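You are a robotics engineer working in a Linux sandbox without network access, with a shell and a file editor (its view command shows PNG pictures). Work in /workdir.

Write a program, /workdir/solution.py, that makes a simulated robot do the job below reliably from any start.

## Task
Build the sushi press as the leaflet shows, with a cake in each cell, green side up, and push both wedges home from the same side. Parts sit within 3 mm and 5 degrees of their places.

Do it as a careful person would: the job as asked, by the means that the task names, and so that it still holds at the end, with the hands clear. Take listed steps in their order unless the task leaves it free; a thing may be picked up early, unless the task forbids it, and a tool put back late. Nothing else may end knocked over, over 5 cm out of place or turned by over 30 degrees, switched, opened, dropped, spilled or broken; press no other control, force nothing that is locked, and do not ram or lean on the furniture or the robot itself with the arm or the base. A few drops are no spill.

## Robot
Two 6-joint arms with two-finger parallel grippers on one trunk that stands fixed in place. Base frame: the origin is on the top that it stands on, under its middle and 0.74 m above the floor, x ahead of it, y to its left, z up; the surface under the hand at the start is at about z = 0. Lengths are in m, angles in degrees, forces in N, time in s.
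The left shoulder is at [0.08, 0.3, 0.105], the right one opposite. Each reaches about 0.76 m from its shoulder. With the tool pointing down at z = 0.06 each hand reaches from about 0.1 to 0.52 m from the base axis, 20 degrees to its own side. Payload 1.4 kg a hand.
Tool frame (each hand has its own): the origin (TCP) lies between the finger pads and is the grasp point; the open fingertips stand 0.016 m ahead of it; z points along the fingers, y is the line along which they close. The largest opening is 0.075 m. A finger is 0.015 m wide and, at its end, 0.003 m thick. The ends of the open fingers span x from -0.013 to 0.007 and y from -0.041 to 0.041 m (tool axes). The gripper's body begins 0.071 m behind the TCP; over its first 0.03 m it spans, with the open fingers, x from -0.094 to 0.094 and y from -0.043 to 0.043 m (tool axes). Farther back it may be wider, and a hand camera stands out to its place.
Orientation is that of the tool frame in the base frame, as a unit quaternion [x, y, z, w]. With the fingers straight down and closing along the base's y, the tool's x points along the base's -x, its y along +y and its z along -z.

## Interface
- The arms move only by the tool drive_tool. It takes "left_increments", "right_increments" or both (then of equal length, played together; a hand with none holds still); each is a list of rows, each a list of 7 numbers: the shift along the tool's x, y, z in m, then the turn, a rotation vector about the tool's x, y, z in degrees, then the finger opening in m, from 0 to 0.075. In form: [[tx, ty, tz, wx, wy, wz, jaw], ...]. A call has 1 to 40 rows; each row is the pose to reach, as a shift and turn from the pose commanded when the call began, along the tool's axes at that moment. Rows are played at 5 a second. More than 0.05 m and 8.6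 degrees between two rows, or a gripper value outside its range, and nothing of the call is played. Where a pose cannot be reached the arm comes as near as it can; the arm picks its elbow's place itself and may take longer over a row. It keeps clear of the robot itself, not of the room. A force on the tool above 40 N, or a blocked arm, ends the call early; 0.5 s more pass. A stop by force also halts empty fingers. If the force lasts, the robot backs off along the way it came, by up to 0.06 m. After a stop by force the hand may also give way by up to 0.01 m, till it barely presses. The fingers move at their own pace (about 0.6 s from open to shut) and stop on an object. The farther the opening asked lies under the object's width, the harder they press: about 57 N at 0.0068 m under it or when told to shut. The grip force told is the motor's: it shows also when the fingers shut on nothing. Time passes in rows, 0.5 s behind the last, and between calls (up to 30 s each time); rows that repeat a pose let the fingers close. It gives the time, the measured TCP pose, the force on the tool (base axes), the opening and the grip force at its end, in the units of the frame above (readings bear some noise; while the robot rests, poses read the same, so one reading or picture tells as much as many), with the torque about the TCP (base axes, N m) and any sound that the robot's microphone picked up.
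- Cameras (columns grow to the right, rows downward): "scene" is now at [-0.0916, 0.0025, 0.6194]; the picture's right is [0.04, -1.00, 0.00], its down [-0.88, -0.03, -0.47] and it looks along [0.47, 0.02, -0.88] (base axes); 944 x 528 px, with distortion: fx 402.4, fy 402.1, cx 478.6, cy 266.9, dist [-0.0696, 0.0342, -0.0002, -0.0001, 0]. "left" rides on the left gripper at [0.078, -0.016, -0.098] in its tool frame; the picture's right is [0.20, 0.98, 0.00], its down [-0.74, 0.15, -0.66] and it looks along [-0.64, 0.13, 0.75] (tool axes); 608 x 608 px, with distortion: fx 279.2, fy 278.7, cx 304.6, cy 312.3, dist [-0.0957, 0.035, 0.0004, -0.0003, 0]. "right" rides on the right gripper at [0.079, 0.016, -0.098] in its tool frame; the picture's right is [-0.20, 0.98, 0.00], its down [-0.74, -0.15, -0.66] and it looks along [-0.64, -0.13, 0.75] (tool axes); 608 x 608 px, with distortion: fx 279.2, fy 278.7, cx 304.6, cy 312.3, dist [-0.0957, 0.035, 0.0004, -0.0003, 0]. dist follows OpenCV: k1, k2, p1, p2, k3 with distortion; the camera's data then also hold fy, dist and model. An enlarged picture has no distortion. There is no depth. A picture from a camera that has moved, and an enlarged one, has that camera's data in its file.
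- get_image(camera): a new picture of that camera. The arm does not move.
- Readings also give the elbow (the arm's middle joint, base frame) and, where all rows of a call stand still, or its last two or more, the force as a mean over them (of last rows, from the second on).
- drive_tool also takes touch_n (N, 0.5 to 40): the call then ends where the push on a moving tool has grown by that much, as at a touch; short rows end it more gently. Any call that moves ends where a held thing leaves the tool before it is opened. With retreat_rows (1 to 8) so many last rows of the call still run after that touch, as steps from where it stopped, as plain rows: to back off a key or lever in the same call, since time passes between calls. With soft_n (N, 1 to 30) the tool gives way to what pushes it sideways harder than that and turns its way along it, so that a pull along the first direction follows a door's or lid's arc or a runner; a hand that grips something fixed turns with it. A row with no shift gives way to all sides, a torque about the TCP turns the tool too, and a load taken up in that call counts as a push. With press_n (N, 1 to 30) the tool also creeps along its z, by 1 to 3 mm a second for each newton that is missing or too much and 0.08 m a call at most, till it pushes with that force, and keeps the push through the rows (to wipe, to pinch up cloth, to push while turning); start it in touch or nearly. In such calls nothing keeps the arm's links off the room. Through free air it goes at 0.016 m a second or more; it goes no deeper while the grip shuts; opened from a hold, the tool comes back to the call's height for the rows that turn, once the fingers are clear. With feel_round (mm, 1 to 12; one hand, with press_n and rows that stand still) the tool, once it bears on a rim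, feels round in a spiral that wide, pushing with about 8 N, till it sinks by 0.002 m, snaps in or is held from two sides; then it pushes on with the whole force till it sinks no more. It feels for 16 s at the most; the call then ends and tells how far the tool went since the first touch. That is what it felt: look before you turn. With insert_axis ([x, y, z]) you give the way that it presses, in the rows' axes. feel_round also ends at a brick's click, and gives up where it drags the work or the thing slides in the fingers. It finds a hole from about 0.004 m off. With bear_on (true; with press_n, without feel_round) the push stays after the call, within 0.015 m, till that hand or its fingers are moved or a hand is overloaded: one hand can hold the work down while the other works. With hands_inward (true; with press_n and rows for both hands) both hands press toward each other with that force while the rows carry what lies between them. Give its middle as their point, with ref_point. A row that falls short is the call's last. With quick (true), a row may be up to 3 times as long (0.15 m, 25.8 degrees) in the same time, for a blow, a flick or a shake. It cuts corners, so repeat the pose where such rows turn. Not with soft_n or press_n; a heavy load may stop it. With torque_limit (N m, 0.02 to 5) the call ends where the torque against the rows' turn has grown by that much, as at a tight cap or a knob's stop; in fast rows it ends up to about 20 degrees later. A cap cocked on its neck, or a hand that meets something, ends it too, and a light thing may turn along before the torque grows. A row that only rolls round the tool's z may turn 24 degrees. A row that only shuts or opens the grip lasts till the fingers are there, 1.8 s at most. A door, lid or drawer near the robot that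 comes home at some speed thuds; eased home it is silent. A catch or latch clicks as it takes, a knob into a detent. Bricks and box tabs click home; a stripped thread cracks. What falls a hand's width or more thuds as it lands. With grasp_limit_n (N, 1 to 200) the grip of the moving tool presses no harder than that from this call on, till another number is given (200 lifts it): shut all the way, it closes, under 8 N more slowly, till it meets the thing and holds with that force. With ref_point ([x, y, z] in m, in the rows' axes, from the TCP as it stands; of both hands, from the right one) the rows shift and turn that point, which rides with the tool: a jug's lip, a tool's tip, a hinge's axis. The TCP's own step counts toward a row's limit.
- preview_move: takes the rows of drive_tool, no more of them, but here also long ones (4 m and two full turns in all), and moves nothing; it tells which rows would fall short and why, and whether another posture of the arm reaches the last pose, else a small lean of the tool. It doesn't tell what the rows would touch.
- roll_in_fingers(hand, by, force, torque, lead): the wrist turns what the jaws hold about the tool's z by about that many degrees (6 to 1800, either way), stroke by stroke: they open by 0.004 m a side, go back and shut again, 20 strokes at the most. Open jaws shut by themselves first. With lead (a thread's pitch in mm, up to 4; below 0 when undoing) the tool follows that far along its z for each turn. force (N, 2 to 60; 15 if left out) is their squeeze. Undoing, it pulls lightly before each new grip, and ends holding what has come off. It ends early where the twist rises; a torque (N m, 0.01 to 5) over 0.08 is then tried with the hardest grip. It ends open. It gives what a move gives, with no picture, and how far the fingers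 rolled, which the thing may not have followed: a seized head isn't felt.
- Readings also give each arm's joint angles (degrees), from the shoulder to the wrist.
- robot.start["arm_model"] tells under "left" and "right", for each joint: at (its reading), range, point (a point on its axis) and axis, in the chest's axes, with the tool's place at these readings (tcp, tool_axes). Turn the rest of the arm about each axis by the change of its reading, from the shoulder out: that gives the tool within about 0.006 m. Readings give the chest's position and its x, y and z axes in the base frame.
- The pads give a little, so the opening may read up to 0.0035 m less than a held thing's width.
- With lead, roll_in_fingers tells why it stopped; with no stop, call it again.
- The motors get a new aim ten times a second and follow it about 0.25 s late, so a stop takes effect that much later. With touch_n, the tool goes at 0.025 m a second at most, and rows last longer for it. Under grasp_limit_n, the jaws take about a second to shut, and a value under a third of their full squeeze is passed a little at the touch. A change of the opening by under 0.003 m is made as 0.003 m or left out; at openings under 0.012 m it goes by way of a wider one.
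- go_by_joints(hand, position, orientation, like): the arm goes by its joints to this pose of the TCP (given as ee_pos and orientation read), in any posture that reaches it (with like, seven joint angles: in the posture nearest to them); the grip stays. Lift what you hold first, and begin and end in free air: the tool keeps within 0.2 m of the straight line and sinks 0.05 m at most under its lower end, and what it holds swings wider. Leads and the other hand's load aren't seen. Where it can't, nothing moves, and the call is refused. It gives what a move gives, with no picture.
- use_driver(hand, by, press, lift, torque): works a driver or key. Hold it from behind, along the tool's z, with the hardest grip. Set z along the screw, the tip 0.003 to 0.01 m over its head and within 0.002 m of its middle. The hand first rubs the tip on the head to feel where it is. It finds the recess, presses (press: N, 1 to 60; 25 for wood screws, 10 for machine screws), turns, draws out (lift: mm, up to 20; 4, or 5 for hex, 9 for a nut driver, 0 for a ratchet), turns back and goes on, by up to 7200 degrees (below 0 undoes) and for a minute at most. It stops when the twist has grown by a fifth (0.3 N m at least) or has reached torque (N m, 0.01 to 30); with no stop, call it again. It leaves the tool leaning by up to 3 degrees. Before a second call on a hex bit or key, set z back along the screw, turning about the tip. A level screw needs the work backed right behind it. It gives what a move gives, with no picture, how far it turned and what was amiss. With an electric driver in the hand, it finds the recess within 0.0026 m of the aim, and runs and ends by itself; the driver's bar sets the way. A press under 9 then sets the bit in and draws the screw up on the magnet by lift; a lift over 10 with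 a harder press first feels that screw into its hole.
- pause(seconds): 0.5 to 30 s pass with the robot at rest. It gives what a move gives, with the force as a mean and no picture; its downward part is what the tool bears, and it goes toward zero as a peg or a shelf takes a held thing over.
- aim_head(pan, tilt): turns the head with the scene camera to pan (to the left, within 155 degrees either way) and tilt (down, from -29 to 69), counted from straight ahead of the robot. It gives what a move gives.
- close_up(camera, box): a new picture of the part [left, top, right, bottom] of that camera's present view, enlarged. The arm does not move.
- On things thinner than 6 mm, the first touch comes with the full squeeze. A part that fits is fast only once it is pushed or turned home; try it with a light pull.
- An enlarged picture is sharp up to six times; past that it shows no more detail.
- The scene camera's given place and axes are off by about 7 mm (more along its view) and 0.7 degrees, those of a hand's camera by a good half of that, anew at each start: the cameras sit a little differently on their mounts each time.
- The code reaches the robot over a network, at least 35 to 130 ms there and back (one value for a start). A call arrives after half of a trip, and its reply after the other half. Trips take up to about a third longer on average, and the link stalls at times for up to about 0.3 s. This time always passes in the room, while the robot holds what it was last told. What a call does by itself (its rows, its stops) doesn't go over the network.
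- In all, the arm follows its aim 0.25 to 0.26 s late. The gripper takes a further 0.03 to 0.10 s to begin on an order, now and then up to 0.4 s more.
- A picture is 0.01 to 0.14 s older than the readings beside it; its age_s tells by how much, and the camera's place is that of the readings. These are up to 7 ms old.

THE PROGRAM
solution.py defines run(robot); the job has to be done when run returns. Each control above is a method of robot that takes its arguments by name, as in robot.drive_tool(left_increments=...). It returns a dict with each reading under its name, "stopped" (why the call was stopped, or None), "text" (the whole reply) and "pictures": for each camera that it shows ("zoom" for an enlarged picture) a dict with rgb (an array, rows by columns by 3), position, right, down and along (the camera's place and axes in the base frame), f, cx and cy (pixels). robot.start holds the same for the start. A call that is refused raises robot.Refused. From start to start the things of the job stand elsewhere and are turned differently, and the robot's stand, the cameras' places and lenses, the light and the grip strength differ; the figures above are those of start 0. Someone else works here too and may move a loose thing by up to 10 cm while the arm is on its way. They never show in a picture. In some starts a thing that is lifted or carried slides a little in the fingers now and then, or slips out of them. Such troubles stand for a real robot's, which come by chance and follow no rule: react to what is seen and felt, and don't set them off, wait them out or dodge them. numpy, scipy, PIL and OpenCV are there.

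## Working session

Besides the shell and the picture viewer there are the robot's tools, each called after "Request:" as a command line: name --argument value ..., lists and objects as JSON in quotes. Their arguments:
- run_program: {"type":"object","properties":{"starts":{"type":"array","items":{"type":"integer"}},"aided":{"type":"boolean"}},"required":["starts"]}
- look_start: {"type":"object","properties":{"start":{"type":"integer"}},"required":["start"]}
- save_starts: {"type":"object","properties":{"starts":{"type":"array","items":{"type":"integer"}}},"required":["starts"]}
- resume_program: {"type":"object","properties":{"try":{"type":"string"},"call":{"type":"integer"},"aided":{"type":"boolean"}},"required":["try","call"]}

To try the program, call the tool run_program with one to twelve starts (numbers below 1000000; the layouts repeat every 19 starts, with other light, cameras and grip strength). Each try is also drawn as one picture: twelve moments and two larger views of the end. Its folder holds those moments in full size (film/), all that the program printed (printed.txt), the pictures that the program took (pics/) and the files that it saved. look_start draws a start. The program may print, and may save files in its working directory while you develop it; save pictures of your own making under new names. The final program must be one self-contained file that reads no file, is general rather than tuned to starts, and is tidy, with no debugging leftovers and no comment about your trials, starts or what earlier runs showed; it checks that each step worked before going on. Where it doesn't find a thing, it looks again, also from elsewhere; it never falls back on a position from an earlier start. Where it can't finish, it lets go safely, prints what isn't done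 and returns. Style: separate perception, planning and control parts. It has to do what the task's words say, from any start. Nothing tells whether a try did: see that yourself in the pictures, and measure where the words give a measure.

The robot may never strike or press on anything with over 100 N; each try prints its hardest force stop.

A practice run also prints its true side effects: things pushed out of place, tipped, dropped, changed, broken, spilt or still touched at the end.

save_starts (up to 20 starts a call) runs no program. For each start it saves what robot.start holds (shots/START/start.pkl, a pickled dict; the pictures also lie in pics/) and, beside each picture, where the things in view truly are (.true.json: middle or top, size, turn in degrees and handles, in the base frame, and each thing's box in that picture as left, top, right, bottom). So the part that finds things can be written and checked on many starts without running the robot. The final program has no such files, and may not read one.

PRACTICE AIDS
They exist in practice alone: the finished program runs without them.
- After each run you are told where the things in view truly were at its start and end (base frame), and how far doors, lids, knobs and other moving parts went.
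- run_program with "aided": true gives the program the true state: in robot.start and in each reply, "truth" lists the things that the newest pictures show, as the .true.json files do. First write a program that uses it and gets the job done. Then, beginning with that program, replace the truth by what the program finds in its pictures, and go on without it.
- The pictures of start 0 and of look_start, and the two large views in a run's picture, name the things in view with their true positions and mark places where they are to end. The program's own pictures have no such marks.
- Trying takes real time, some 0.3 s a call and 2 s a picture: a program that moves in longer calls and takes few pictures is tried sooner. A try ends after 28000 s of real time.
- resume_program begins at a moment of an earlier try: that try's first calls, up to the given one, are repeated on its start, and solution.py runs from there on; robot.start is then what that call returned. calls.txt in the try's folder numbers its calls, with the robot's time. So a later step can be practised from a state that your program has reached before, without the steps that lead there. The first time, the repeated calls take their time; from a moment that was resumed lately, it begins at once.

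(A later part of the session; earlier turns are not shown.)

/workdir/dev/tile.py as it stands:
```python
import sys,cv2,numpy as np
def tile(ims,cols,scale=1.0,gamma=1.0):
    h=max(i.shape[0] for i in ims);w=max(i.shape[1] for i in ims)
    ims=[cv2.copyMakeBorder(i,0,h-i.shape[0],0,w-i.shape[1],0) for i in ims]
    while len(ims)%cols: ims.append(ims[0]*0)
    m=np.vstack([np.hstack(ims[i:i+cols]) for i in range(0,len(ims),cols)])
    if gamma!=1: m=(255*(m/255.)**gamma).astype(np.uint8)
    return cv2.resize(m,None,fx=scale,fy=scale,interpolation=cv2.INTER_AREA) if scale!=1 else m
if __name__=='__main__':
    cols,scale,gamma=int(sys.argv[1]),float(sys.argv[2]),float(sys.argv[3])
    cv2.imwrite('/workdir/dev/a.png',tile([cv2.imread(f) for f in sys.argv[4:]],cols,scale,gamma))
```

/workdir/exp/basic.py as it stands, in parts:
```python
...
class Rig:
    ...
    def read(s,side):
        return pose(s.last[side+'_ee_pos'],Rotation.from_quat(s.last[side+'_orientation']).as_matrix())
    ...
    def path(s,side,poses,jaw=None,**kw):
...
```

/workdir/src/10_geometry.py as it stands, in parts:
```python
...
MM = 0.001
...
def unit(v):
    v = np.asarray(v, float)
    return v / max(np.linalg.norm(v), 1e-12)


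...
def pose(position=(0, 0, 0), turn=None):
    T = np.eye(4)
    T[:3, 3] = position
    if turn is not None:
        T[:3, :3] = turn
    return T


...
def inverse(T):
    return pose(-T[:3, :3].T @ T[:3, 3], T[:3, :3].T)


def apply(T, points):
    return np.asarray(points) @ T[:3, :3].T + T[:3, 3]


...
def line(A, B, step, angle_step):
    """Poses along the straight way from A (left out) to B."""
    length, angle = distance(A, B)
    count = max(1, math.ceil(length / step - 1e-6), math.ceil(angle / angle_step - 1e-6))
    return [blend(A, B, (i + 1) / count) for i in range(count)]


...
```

View /workdir/dev/a.png

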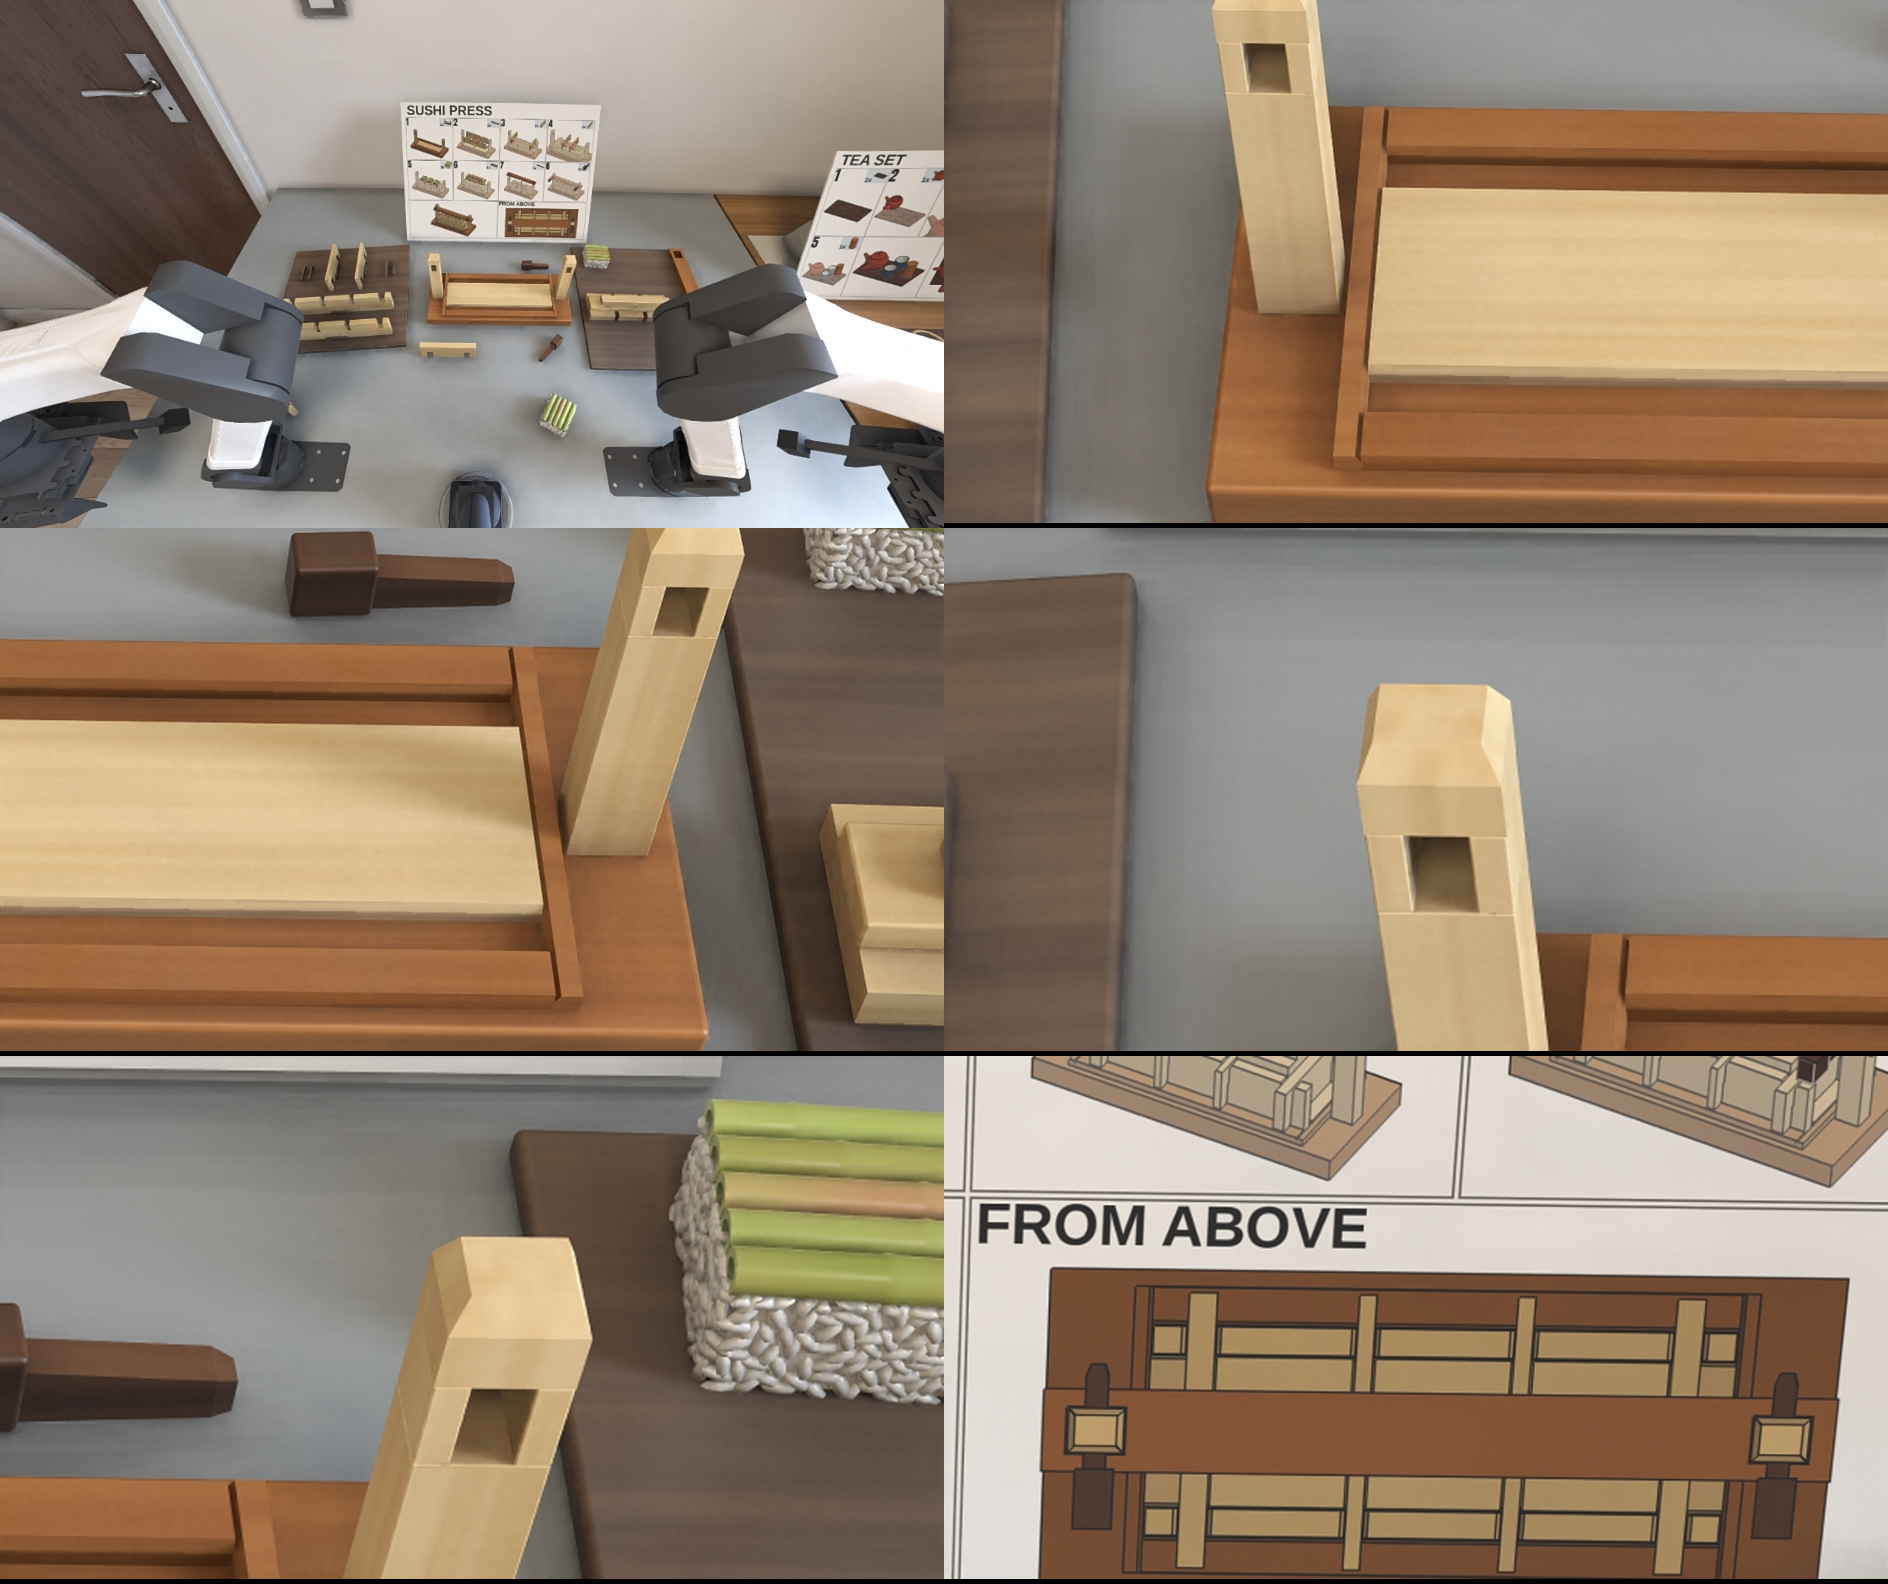

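```bash
cd /workdir; python3 - <<'E'
import cv2,numpy as np
im=cv2.imread('runs/006_start6/pics/013_zoom.png')
src=np.array([[1052,1268],[1849,1278],[1044,1389],[1838,1399],[1829,1481],[1041,1471]],float)-[944,1056]
dst=np.array([[-140,58],[140,58],[-141,15],[141,15],[141,-15],[-141,-15]],float)
k=6.4
d=np.c_[(dst[:,0]+147)*k,(62-dst[:,1])*k]
H,_=cv2.findHomography(src,d); print(cv2.perspectiveTransform(src[None],H)[0]-d)
o=cv2.warpPerspective(im,H,(int(294*k),int(120*k)),flags=cv2.INTER_CUBIC)
for x in range(-140,141,10):
    u=int((x+147)*k); cv2.line(o,(u,int(62*k)-8),(u,int(62*k)+8),(255,255,255),1); cv2.putText(o,str(x),(u-10,int(62*k)+22),0,.4,(255,255,255))
for y in range(-50,61,10):
    v=int((62-y)*k); cv2.line(o,(int(147*k)-8,v),(int(147*k)+8,v),(255,255,255),1); cv2.putText(o,str(y),(int(147*k)+10,v+4),0,.4,(255,255,255))
cv2.imwrite('dev/a.png',o)
g=cv2.cvtColor(o,cv2.COLOR_BGR2GRAY).astype(float)
from scipy.signal import find_peaks
def mins(p,f): 
    i,_=find_peaks(-p,prominence=8); return np.round(f(i),1)
for y in (45,35,22,0): print('row',y,mins(g[int((62-y)*k)-4:int((62-y)*k)+5].mean(0),lambda i:i/k-147))
for x in (-122,-98,-86,-55,0,122): print('col',x,mins(g[:,int((x+147)*k)-4:int((x+147)*k)+5].mean(1),lambda i:62-i/k))
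E
cd runs/006*/pics; python3 - <<'E'
import sys;sys.path.insert(0,'/workdir/dev')
from tile import *
import glob
cv2.imwrite('/workdir/dev/b.png',tile([cv2.imread(f) for f in sorted(glob.glob('*_left.png'))[1:7]],3))
E
```

```text
[[ 0.28273121 -0.32307171]
 [ 0.03801792 -0.31384019]
 [-0.45117487  0.80189507]
 [-0.33408925  0.75751564]
 [ 0.29487072 -0.44315139]
 [ 0.16959774 -0.47939549]]
row 45 [-140.4 -110.4 -105.3 -104.   -91.4  -81.2  -31.4  -29.7  -25.1   24.6
   30.8   80.7   90.8  103.5  104.7  109.7  139.6]
row 35 [-140.3 -110.4 -105.4 -103.4  -93.4  -91.5  -81.2  -79.5  -33.2  -31.5
  -29.7  -25.   -23.4   22.8   24.4   31.1   32.7   78.9   80.7   91.
   92.8  103.2  104.7  109.9  139.7]
row 22 [-140.1 -125.4 -119.  -110.3 -105.3 -104.2  -91.2  -81.1  -31.4  -25.
   24.1   31.3   80.2   91.   103.8  110.   118.9  125.2  139.7]
row 0 [-141.1 -132.5 -130.3 -130.  -114.7 -111.8 -110.  -106.7 -105.9  -96.1
  -81.2  -75.3  -62.2  -56.8  -42.2  -41.1  -33.9  -21.1  -18.2   -2.9
    1.3    1.9    3.2   17.7   19.4   28.6   38.6   46.6   58.8   69.2
   76.4   78.3   84.1   86.9   90.   101.6  111.8  114.4  129.7  130.
  132.4  141. ]
col -122 [ 57.9  24.    8.4   5.9  -5.3  -8.2 -13.8 -35.7]
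col -98 [ 57.9  52.   39.8  38.4  27.9  26.7  15.1  -2.2  -2.8 -14.7 -24.6 -26.1
 -27.7 -38.2 -39.6 -51.8]
col -86 [ 57.9  52.   50.3  15.1 -14.9 -16.4 -49.9 -51.8]
col -55 [ 57.8  52.   39.8  38.4  27.6  15.  -14.7 -27.4 -31.4 -38.2 -39.6 -51.8]
col 0 [ 57.9  52.   40.3  39.8  38.4  36.4  29.7  27.6  16.4  15.1   9.5  -1.9
  -9.4 -14.9 -16.4 -25.5 -27.7 -36.1 -38.3 -40.  -51.9]
col 122 [ 57.8  23.9   8.2   5.6  -2.4  -4.1  -5.7  -8.3 -14.1 -36. ]
```

View /workdir/dev/a.png

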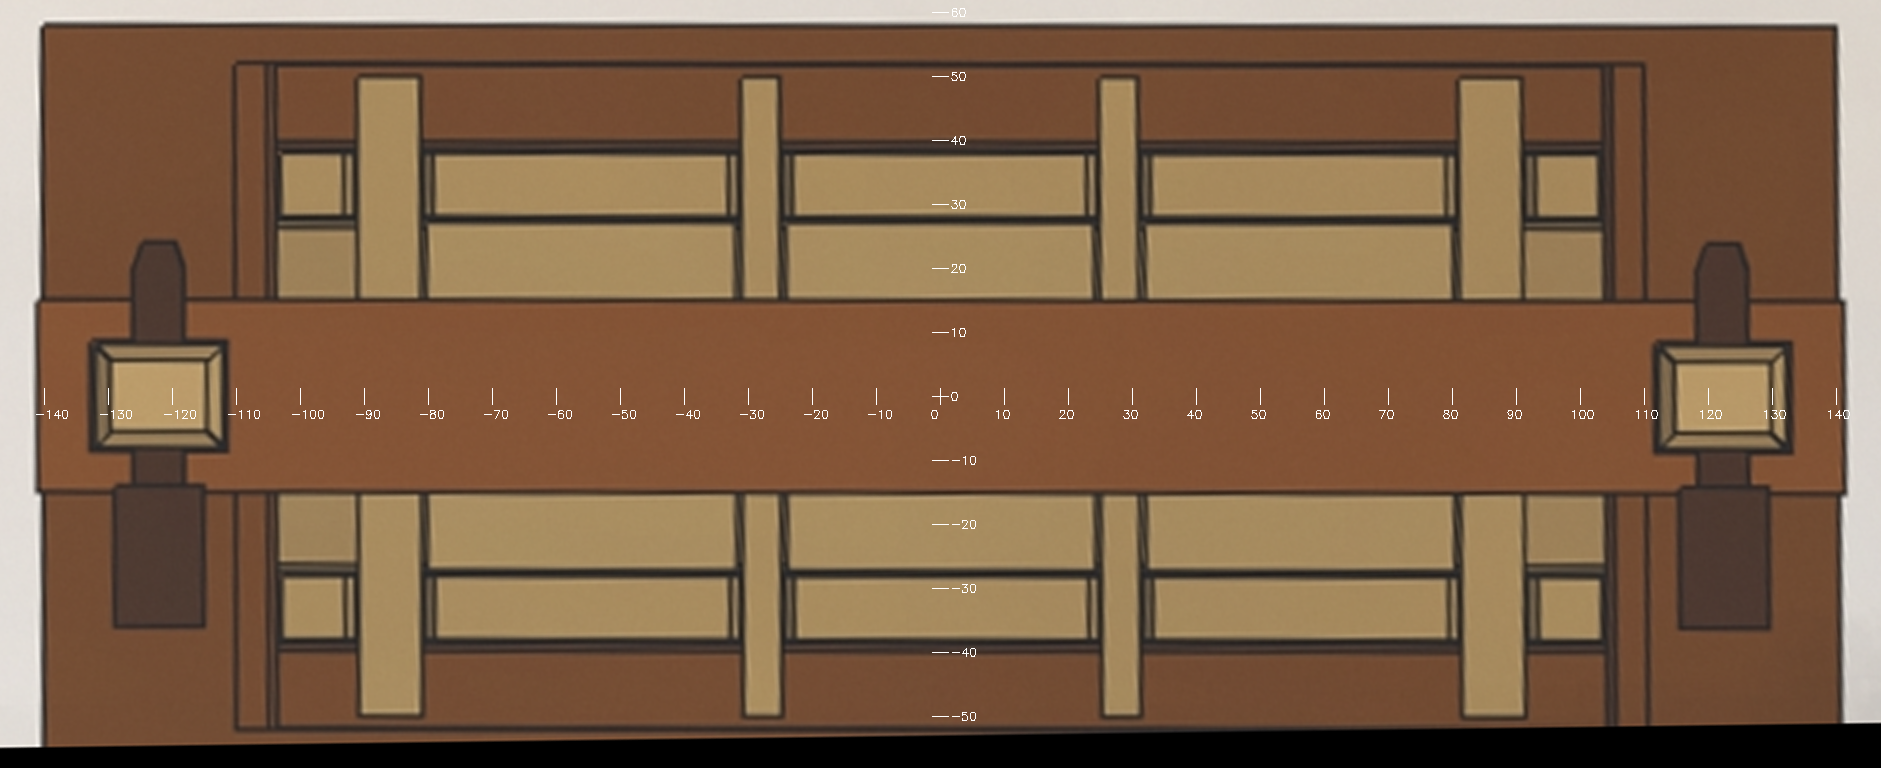

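View /workdir/dev/b.png

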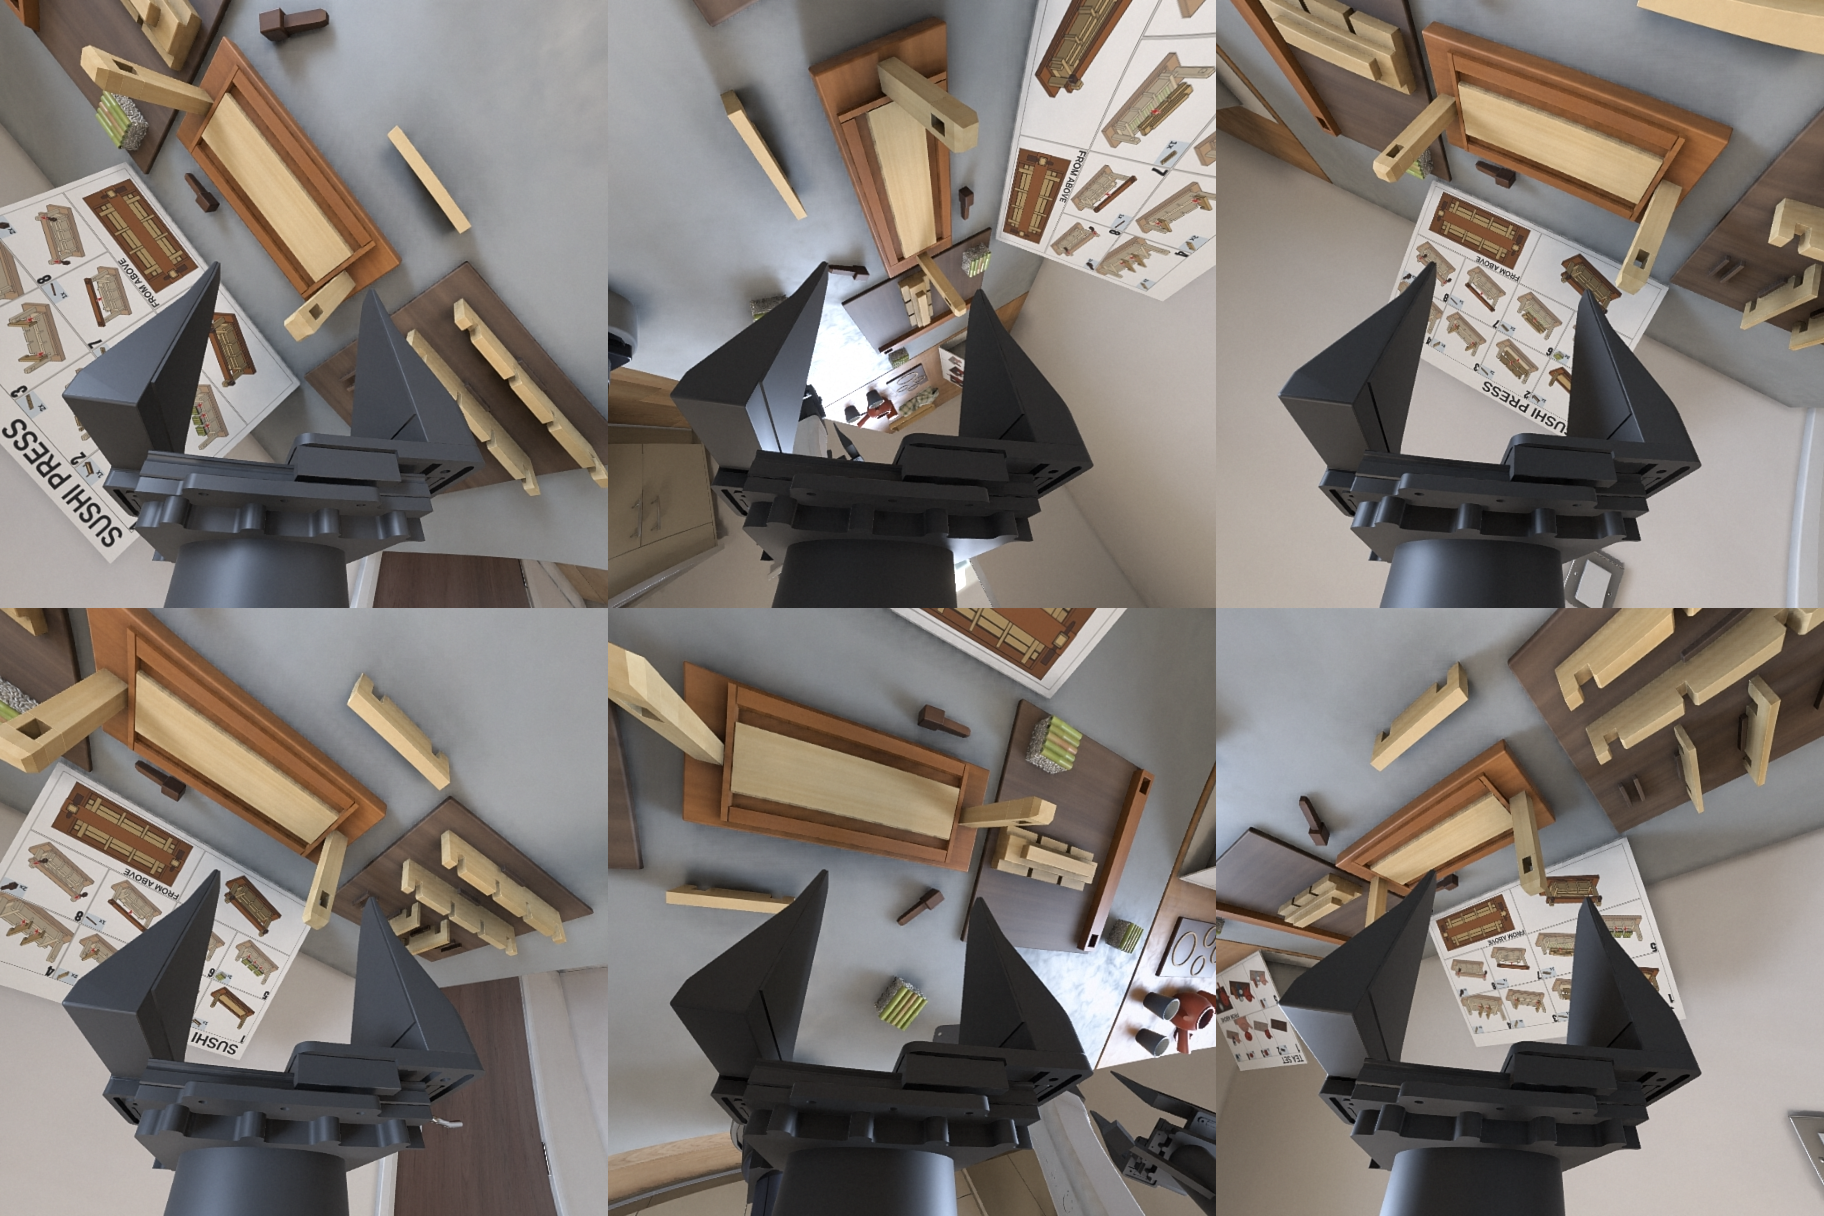

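```bash
cd /workdir; cat > src/20_solids.py <<'E'

# ======================================================================================
# Perception: shapes made of convex solids
# ======================================================================================
UNKNOWN, PALE, ORANGE, DARK, BOARD, GREEN, RICE, TABLE, HAND, PAPER = range(10)


class Solid:
    """A convex piece of one material, given by its corners in mm."""

    def __init__(self, corners, material, drawn=True):
        corners = np.asarray(corners, float) * MM
        hull = ConvexHull(corners)
        self.corners, self.material, self.drawn = corners[hull.vertices], material, drawn
        first = np.unique(np.round(hull.equations, 5) + 0.0, axis=0, return_index=True)[1]
        self.planes = hull.equations[first]

    def edges(self):
        on_face = np.abs(self.corners @ self.planes[:, :3].T + self.planes[:, 3]) < 1e-6
        shared = on_face.astype(int) @ on_face.T.astype(int)
        return [(self.corners[i], self.corners[j]) for i, j in zip(*np.nonzero(np.triu(shared, 1) >= 2))]


def block(xs, ys, zs, material, drawn=True):
    return Solid([(x, y, z) for x in xs for y in ys for z in zs], material, drawn)


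def loft(layers, material, drawn=True):
    """The hull of rectangles (xs, ys, z)."""
    return Solid([(x, y, z) for xs, ys, z in layers for x in xs for y in ys], material, drawn)


def prism(outline, ys, material):
    """An outline in x and z, drawn out along y."""
    return Solid([(x, y, z) for x, z in outline for y in ys], material)


def both(half, middle=0.0):
    return middle - half, middle + half


class Shape:
    """A union of solids, with points along its true edges."""

    def __init__(self, solids, spacing=2 * MM):
        self.solids = solids
        most = max(len(s.planes) for s in solids)
        self.planes = np.array([np.vstack([s.planes] + [s.planes[:1]] * (most - len(s.planes))) for s in solids])
        self.materials = np.array([s.material for s in solids])
        self.corners = np.vstack([s.corners for s in solids])
        self.low, self.high = self.corners.min(0), self.corners.max(0)
        self.centre, self.radius = (self.low + self.high) / 2, np.linalg.norm(self.high - self.low) / 2
        if spacing:
            self._find_edges(spacing)

    def material_at(self, points):
        inside = ((points @ self.planes[..., :3].reshape(-1, 3).T).reshape(len(points), *self.planes.shape[:2])
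                  + self.planes[..., 3]).max(2) < 0
        return np.where(inside.any(1), self.materials[inside.argmax(1)], -1)

    def _find_edges(self, spacing):
        """Keeps the solids' edges that are creases or borders between materials in the union."""
        angles = (np.arange(48) + 0.5) * 2 * math.pi / 48
        found, taken = [], set()
        for a, b in (edge for solid in self.solids if solid.drawn for edge in solid.edges()):
            length = np.linalg.norm(b - a)
            count, tangent = round(length / spacing - 0.2), (b - a) / length
            if count < 1:
                continue
            u = unit(np.cross(tangent, Z if abs(tangent[2]) < 0.9 else X))
            ring = np.outer(np.cos(angles), u) + np.outer(np.sin(angles), np.cross(tangent, u))
            points = a + np.outer((np.arange(count) + 0.5) / count, b - a)
            around = self.material_at((points[:, None] + 0.15 * MM * ring).reshape(-1, 3)).reshape(count, -1)
            for point, material in zip(points, around):
                full = material >= 0
                starts, ends = np.nonzero(full & ~np.roll(full, 1))[0], np.nonzero(full & ~np.roll(full, -1))[0]
                key = tuple(np.round(point / (0.5 * spacing))) + tuple(np.round(np.abs(tangent), 1)) + (full.sum(),)
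                if len(starts) != 1 or key in taken:
                    continue
                i, j = starts[0], ends[0]
                if full.sum() != 24 or material[i] != material[j]:
                    taken.add(key)
                    found.append((point, tangent, (unit(ring[i] + ring[i - 1]), unit(ring[j] + ring[(j + 1) % 48])),
                                  (-np.cross(tangent, ring[i]), np.cross(tangent, ring[j])),
                                  (material[i], material[j])))
        self.points, self.tangents, self.flanks, self.normals, self.flank_materials = map(np.array, zip(*found))

    def entry(self, T, eye, points, grow=0.0):
        """Where the rays from the eye enter the shape at pose T, in shares of the way to the points; and which solid."""
        back = inverse(T)
        origin, rays = apply(back, eye), (points - eye) @ T[:3, :3]
        share, which = np.full(len(points), np.inf), np.zeros(len(points), int)
        to_centre = self.centre - origin
        along = rays @ to_centre / np.linalg.norm(rays, axis=1)
        near = np.nonzero(to_centre @ to_centre - along ** 2 < (self.radius + 2 * abs(grow)) ** 2)[0]
        if len(near):
            gap = (grow - self.planes[..., :3] @ origin - self.planes[..., 3]).T.astype(np.float32)
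            normals = self.planes[..., :3].transpose(1, 0, 2).astype(np.float32)
            rays = rays[near].astype(np.float32).T
            enter = np.zeros((len(self.solids), len(near)), np.float32)
            leave = np.full_like(enter, np.inf)
            for normal, height in zip(normals, gap):
                rate = normal @ rays
                rate[np.abs(rate) < 1e-12] = 1e-12
                t = height[:, None] / rate
                np.maximum(enter, t, out=enter, where=rate < 0)
                np.minimum(leave, t, out=leave, where=rate > 0)
            enter[enter >= leave] = np.inf
            share[near], which[near] = enter.min(0), enter.argmin(0)
        return share, which

E
cat > dev/pmodels.py <<'E'
# parametric models for measuring
P0=dict(
 base=dict(slab=20,rail=26,floor=26,fy=27.5,fch=1.5,ry0=38.5,ry1=52,rch=1.5,sx0=103.5,sx1=110,sch=1.5,stop=26,px=122,pw=10,pd=8,m0=106,m1=120,mw=4.5,t0=132,tw=7.5,td=5.5,sy=58,sx=140),
 long=dict(nz=25,c=2,ch=2,w1=5.4,w2=3.4,x1=86,x2=28,L=103,H=44,T=5),
 end=dict(nz=19,c=2,ch=2,w=5.4,x=33,L=50,H=38,T=5),
 div=dict(nz=19,c=2,ch=2,w=5.4,x=33,L=50,H=38,T=3),
 lid=dict(fx=24,fy=27,fz=12,fz0=0.01,fin=0.01,fin2=0.01,pitch=56,bx=81,by=18,bz=24,hx=60,hy=8,H=38),
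 bar=dict(L=141,W=15,H=14,px=122,hw=10.5,hd=8.5,hw0=10.6,hd0=8.6),
 wedge=dict(hy=-8,w=4,z0=0.01,z1=14,z2=10,ty=26,tw=2.5,tz0=1,tz1=8,W=7,H=20),
)
def m_base(slab,rail,floor,fy,fch,ry0,ry1,rch,sx0,sx1,sch,stop,px,pw,pd,m0,m1,mw,t0,tw,td,sy,sx):
    S=[block(both(sx),both(sy),(0,slab),ORANGE),
       loft([(both(sx0),both(fy),slab),(both(sx0),both(fy),floor-fch),(both(sx0),both(fy-fch),floor)],PALE)]
    for s in(-1,1):
        S+=[loft([(both(sx0),(s*ry0,s*ry1),slab),(both(sx0),(s*ry0,s*ry1),rail-rch),(both(sx0),(s*(ry0+rch),s*ry1),rail)],ORANGE),
            loft([((s*sx0,s*sx1),both(ry1),slab),((s*sx0,s*sx1),both(ry1),stop-sch),((s*(sx0+sch),s*sx1),both(ry1),stop)],ORANGE),
            block(both(pw,s*px),both(pd),(slab,m0),PALE),
            block((s*px-pw,s*px-mw),both(pd),(m0,m1),PALE),block((s*px+mw,s*px+pw),both(pd),(m0,m1),PALE),
            loft([(both(pw,s*px),both(pd),m1),(both(pw,s*px),both(pd),t0),(both(tw,s*px),both(td),140)],PALE)]
    return S
def comb(L,H,T,nz,notches,c,ch,up):
    z=(lambda h:h) if up else (lambda h:H-h)
    S=[block(both(L),both(T),(z(0),z(nz)),PALE)]
    xs=[-L]+[v for x,w in notches for v in(x-w,x+w)]+[L]
    for a,b in zip(xs[::2],xs[1::2]):
        o=[(a,z(nz)),(b,z(nz)),(a,z(H-ch)),(b,z(H-ch)),(a+c*(a>-L),z(H)),(b-c*(b<L),z(H))]
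        S.append(prism(o,both(T),PALE))
    return S
def m_long(nz,c,ch,w1,w2,x1,x2,L,H,T): return comb(L,H,T,nz,[(-x1,w1),(-x2,w2),(x2,w2),(x1,w1)],c,ch,True)
def m_end(nz,c,ch,w,x,L,H,T): return comb(L,H,T,H-nz,[(-x,w),(x,w)],c,ch,False)
def m_lid(fx,fy,fz,fz0,fin,fin2,pitch,bx,by,bz,hx,hy,H):
    return [loft([(both(fx-fin,k*pitch),both(fy-fin2),0),(both(fx,k*pitch),both(fy),fz)],PALE) for k in(-1,0,1)]+[block(both(bx),both(by),(fz,bz),PALE),block(both(hx),both(hy),(bz,H),PALE)]
def m_bar(L,W,H,px,hw,hd,hw0,hd0):
    S=[loft([(both(px-hw0),both(W),0),(both(px-hw),both(W),H)],ORANGE)]
    for s in(-1,1):
        S+=[loft([((s*(px+hw0),s*L),both(W),0),((s*(px+hw),s*L),both(W),H)],ORANGE)]
        S+=[loft([(both(L),(s*hd0,s*W),0),(both(L),(s*hd,s*W),H)],ORANGE)]
    return S
def m_wedge(hy,w,z0,z1,z2,ty,tw,tz0,tz1,W,H):
    sec=[(hy,w,z0,z1),(ty,w,z0,z2),(30,tw,tz0,tz1)]
    return [block(both(W),(-30,hy),(0,H),DARK),Solid([(s*a,y,z) for y,a,b,c in sec for s in(-1,1) for z in(b,c)],DARK)]
MAKE=dict(base=m_base,long=m_long,end=m_end,div=m_end,lid=m_lid,bar=m_bar,wedge=m_wedge)
E
cat > src/30_vision.py <<'E'

# ======================================================================================
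# Perception: pictures, and fitting shapes to their edges
# ======================================================================================
class Node:
    """Something whose pose is estimated: a camera, or a body with a shape."""

    def __init__(self, T, shape=None):
        self.T, self.shape = T, shape


def told_pose(picture):
    u, _, vt = np.linalg.svd(np.column_stack([picture['right'], picture['down'], picture['along']]))
    return pose(picture['position'], u @ vt)


class View:
    """A picture without distortion, the camera node that took it, and the shapes that hid things in it."""

    def __init__(self, picture, camera, screens=()):
        self.camera, self.screens = camera, list(screens)
        self.focal = np.array([picture['f'], picture.get('fy') or picture['f']], float)
        self.middle = np.array([picture['cx'], picture['cy']], float) - 0.5
        rgb = np.ascontiguousarray(picture['rgb'][..., :3])
        self.size = np.array(rgb.shape[1::-1])
        if picture.get('dist') is not None:
            K = np.array([[self.focal[0], 0, self.middle[0]], [0, self.focal[1], self.middle[1]], [0, 0, 1]])
            maps = cv2.initUndistortRectifyMap(K, np.asarray(picture['dist'], float), None, K,
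                                               tuple(map(int, self.size)), cv2.CV_32FC1)
            rgb = cv2.remap(rgb, *maps, cv2.INTER_CUBIC, borderMode=cv2.BORDER_REPLICATE)
        self.rgb = rgb
        self.smooth = cv2.GaussianBlur(rgb.astype(np.float32), (0, 0), 0.7)

    def pixels(self, local):
        return local[..., :2] / np.maximum(local[..., 2:], 1e-3) * self.focal + self.middle

    def project(self, points):
        return self.pixels(apply(inverse(self.camera.T), points))

    def inside(self, pixels, border=3):
        return ((pixels > border) & (pixels < self.size - 1 - border)).all(-1)

    def rays(self, pixels):
        flat = (np.asarray(pixels, float) - self.middle) / self.focal
        return np.concatenate([flat, np.ones_like(flat[..., :1])], -1) @ self.camera.T[:3, :3].T

    def on_level(self, pixels, height):
        rays, eye = self.rays(pixels), self.camera.T[:3, 3]
        return eye + rays * ((height - eye[2]) / np.minimum(rays[..., 2:], -1e-3))

    def unhidden(self, points, bodies):
        eye = self.camera.T[:3, 3]
        seen = np.ones(len(points), bool)
        for node, grow in [(b, -0.1 * MM) for b in bodies] + [(s, 1.5 * MM) for s in self.screens]:
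            left = np.nonzero(seen)[0]
            seen[left] = node.shape.entry(node.T, eye, points[left], grow)[0] > 1
        return seen


def sample(image, pixels):
    grid = pixels.reshape(len(pixels), -1, 2).astype(np.float32)
    values = cv2.remap(image, grid, None, cv2.INTER_LINEAR, borderMode=cv2.BORDER_REPLICATE)
    return values.reshape(*pixels.shape[:-1], *image.shape[2:])


def skew(points):
    x, y, z = np.moveaxis(points, -1, 0)
    o = np.zeros_like(x)
    return np.stack([np.stack([o, -z, y], -1), np.stack([z, o, -x], -1), np.stack([-y, x, o], -1)], -2)


class Trace:
    """The visible edge points of one body in one view, and the picture's edges near them."""

    def __init__(self, view, body, bodies, most=700):
        self.view, self.body = view, body
        shape, T = body.shape, inverse(view.camera.T) @ body.T
        local = apply(T, shape.points)
        rays = local / np.linalg.norm(local, axis=1, keepdims=True)
        facing = -np.einsum('nki,ni->nk', shape.normals @ T[:3, :3].T, rays)
        end_on = np.abs(((shape.tangents @ T[:3, :3].T) * rays).sum(1)) > 0.97
        keep = np.nonzero((local[:, 2] > 0.02) & view.inside(view.pixels(local)) & (facing.max(1) > 0) & ~end_on)[0]
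        keep = keep[::max(1, len(keep) // (2 * most))]
        keep = keep[view.unhidden(apply(body.T, shape.points[keep]), bodies)]
        self.index = keep[::max(1, round(len(keep) / most))]
        self.points, self.facing = shape.points[self.index], facing[self.index]

    def measure(self, reach):
        """Looks across each edge point, that many pixels both ways."""
        view, shape = self.view, self.body.shape
        T = inverse(view.camera.T) @ self.body.T
        self.origin = view.pixels(apply(T, self.points))
        along = view.pixels(apply(T, self.points + MM * shape.tangents[self.index])) - self.origin
        scale = np.linalg.norm(along, axis=1, keepdims=True)
        along /= scale
        self.across = along[:, ::-1] * (1, -1)
        steps = np.arange(-reach - 2, reach + 3)
        grid = self.origin[:, None] + steps[:, None] * self.across[:, None]
        spread = (np.clip(0.8 * scale, 1.0, 3.0) * along)[:, None]
        rows = [sample(view.smooth, grid + k * spread) for k in (-1, 0, 1)]
        profile = sum(rows) / 3
        slope = np.linalg.norm(profile[:, 2:] - profile[:, :-2], axis=2) / 2
        drift = np.linalg.norm(rows[2] - rows[0], axis=2)[:, 1:-1] / (2 * np.linalg.norm(spread, axis=2))
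        contrast = np.maximum(slope - drift, 0) / (profile[:, 1:-1].mean(2) + 40)
        before, here, after = slope[:, :-2], slope[:, 1:-1], slope[:, 2:]
        strength = np.where((here >= before) & (here > after), contrast[:, 1:-1], 0)
        self.strength = strength ** 2 / (strength ** 2 + 0.03 ** 2)
        self.offsets = steps[2:-2] + np.clip((after - before) / np.maximum(2 * (2 * here - before - after), 1e-6), -0.5, 0.5)
        best = np.argsort(-self.strength, axis=1)[:, :6]
        self.peak_strength = np.take_along_axis(self.strength, best, 1)
        self.peak_offsets = np.take_along_axis(self.offsets, best, 1)

    def linearise(self):
        """How far each point has moved across its edge, and how that changes with the body's and the camera's pose."""
        view = self.view
        T = inverse(view.camera.T) @ self.body.T
        local = apply(T, self.points)
        gone = ((view.pixels(local) - self.origin) * self.across).sum(1)
        g = self.across * view.focal / local[:, 2:]
        g = np.c_[g, -(g * local[:, :2]).sum(1) / local[:, 2]]
        h = g @ T[:3, :3]
        return gone, np.c_[h, np.cross(self.points, h)], -np.c_[g, np.cross(local, g)]

    def pull(self, gone, width):
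        """The offset to the likely edge of each point, and how far it is to be trusted."""
        gaps = self.peak_offsets - gone[:, None]
        weights = self.peak_strength * np.exp(-0.5 * (gaps / width) ** 2)
        total = weights.sum(1)
        return (weights * gaps).sum(1) / np.maximum(total, 1e-9), total / (total + 0.15), weights.max(1)

E
cat > dev/vlib.py <<'E'
import sys,glob,pickle,os
sys.path.insert(0,'/workdir/dev')
from tile import tile
for f in ('10_geometry','20_solids','30_vision','40_kinematics'):
    exec(compile(open(f'/workdir/src/{f}.py').read(),f,'exec'))
exec(open('/workdir/dev/pmodels.py').read())
np.set_printoptions(precision=2,suppress=True,linewidth=200)
def draw(view,bodies,scale=1,im=None):
    im=cv2.resize(view.rgb[...,::-1],None,fx=scale,fy=scale,interpolation=cv2.INTER_CUBIC) if im is None else im
    for b in bodies:
        t=Trace(view,b,bodies,most=3000)
        for u in view.project(apply(b.T,t.points)):
            cv2.circle(im,tuple(np.round(((u+.5)*scale-.5)*16).astype(int)),12,(255,0,0),-1,cv2.LINE_AA,4)
    return im
E
cd runs/006*/pics; python3 /workdir/dev/tile.py 2 1 0.8 014_zoom.png 017_zoom.png 018_zoom.png 020_zoom.png 021_zoom.png 022_zoom.png
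```

```text
(no output)
```

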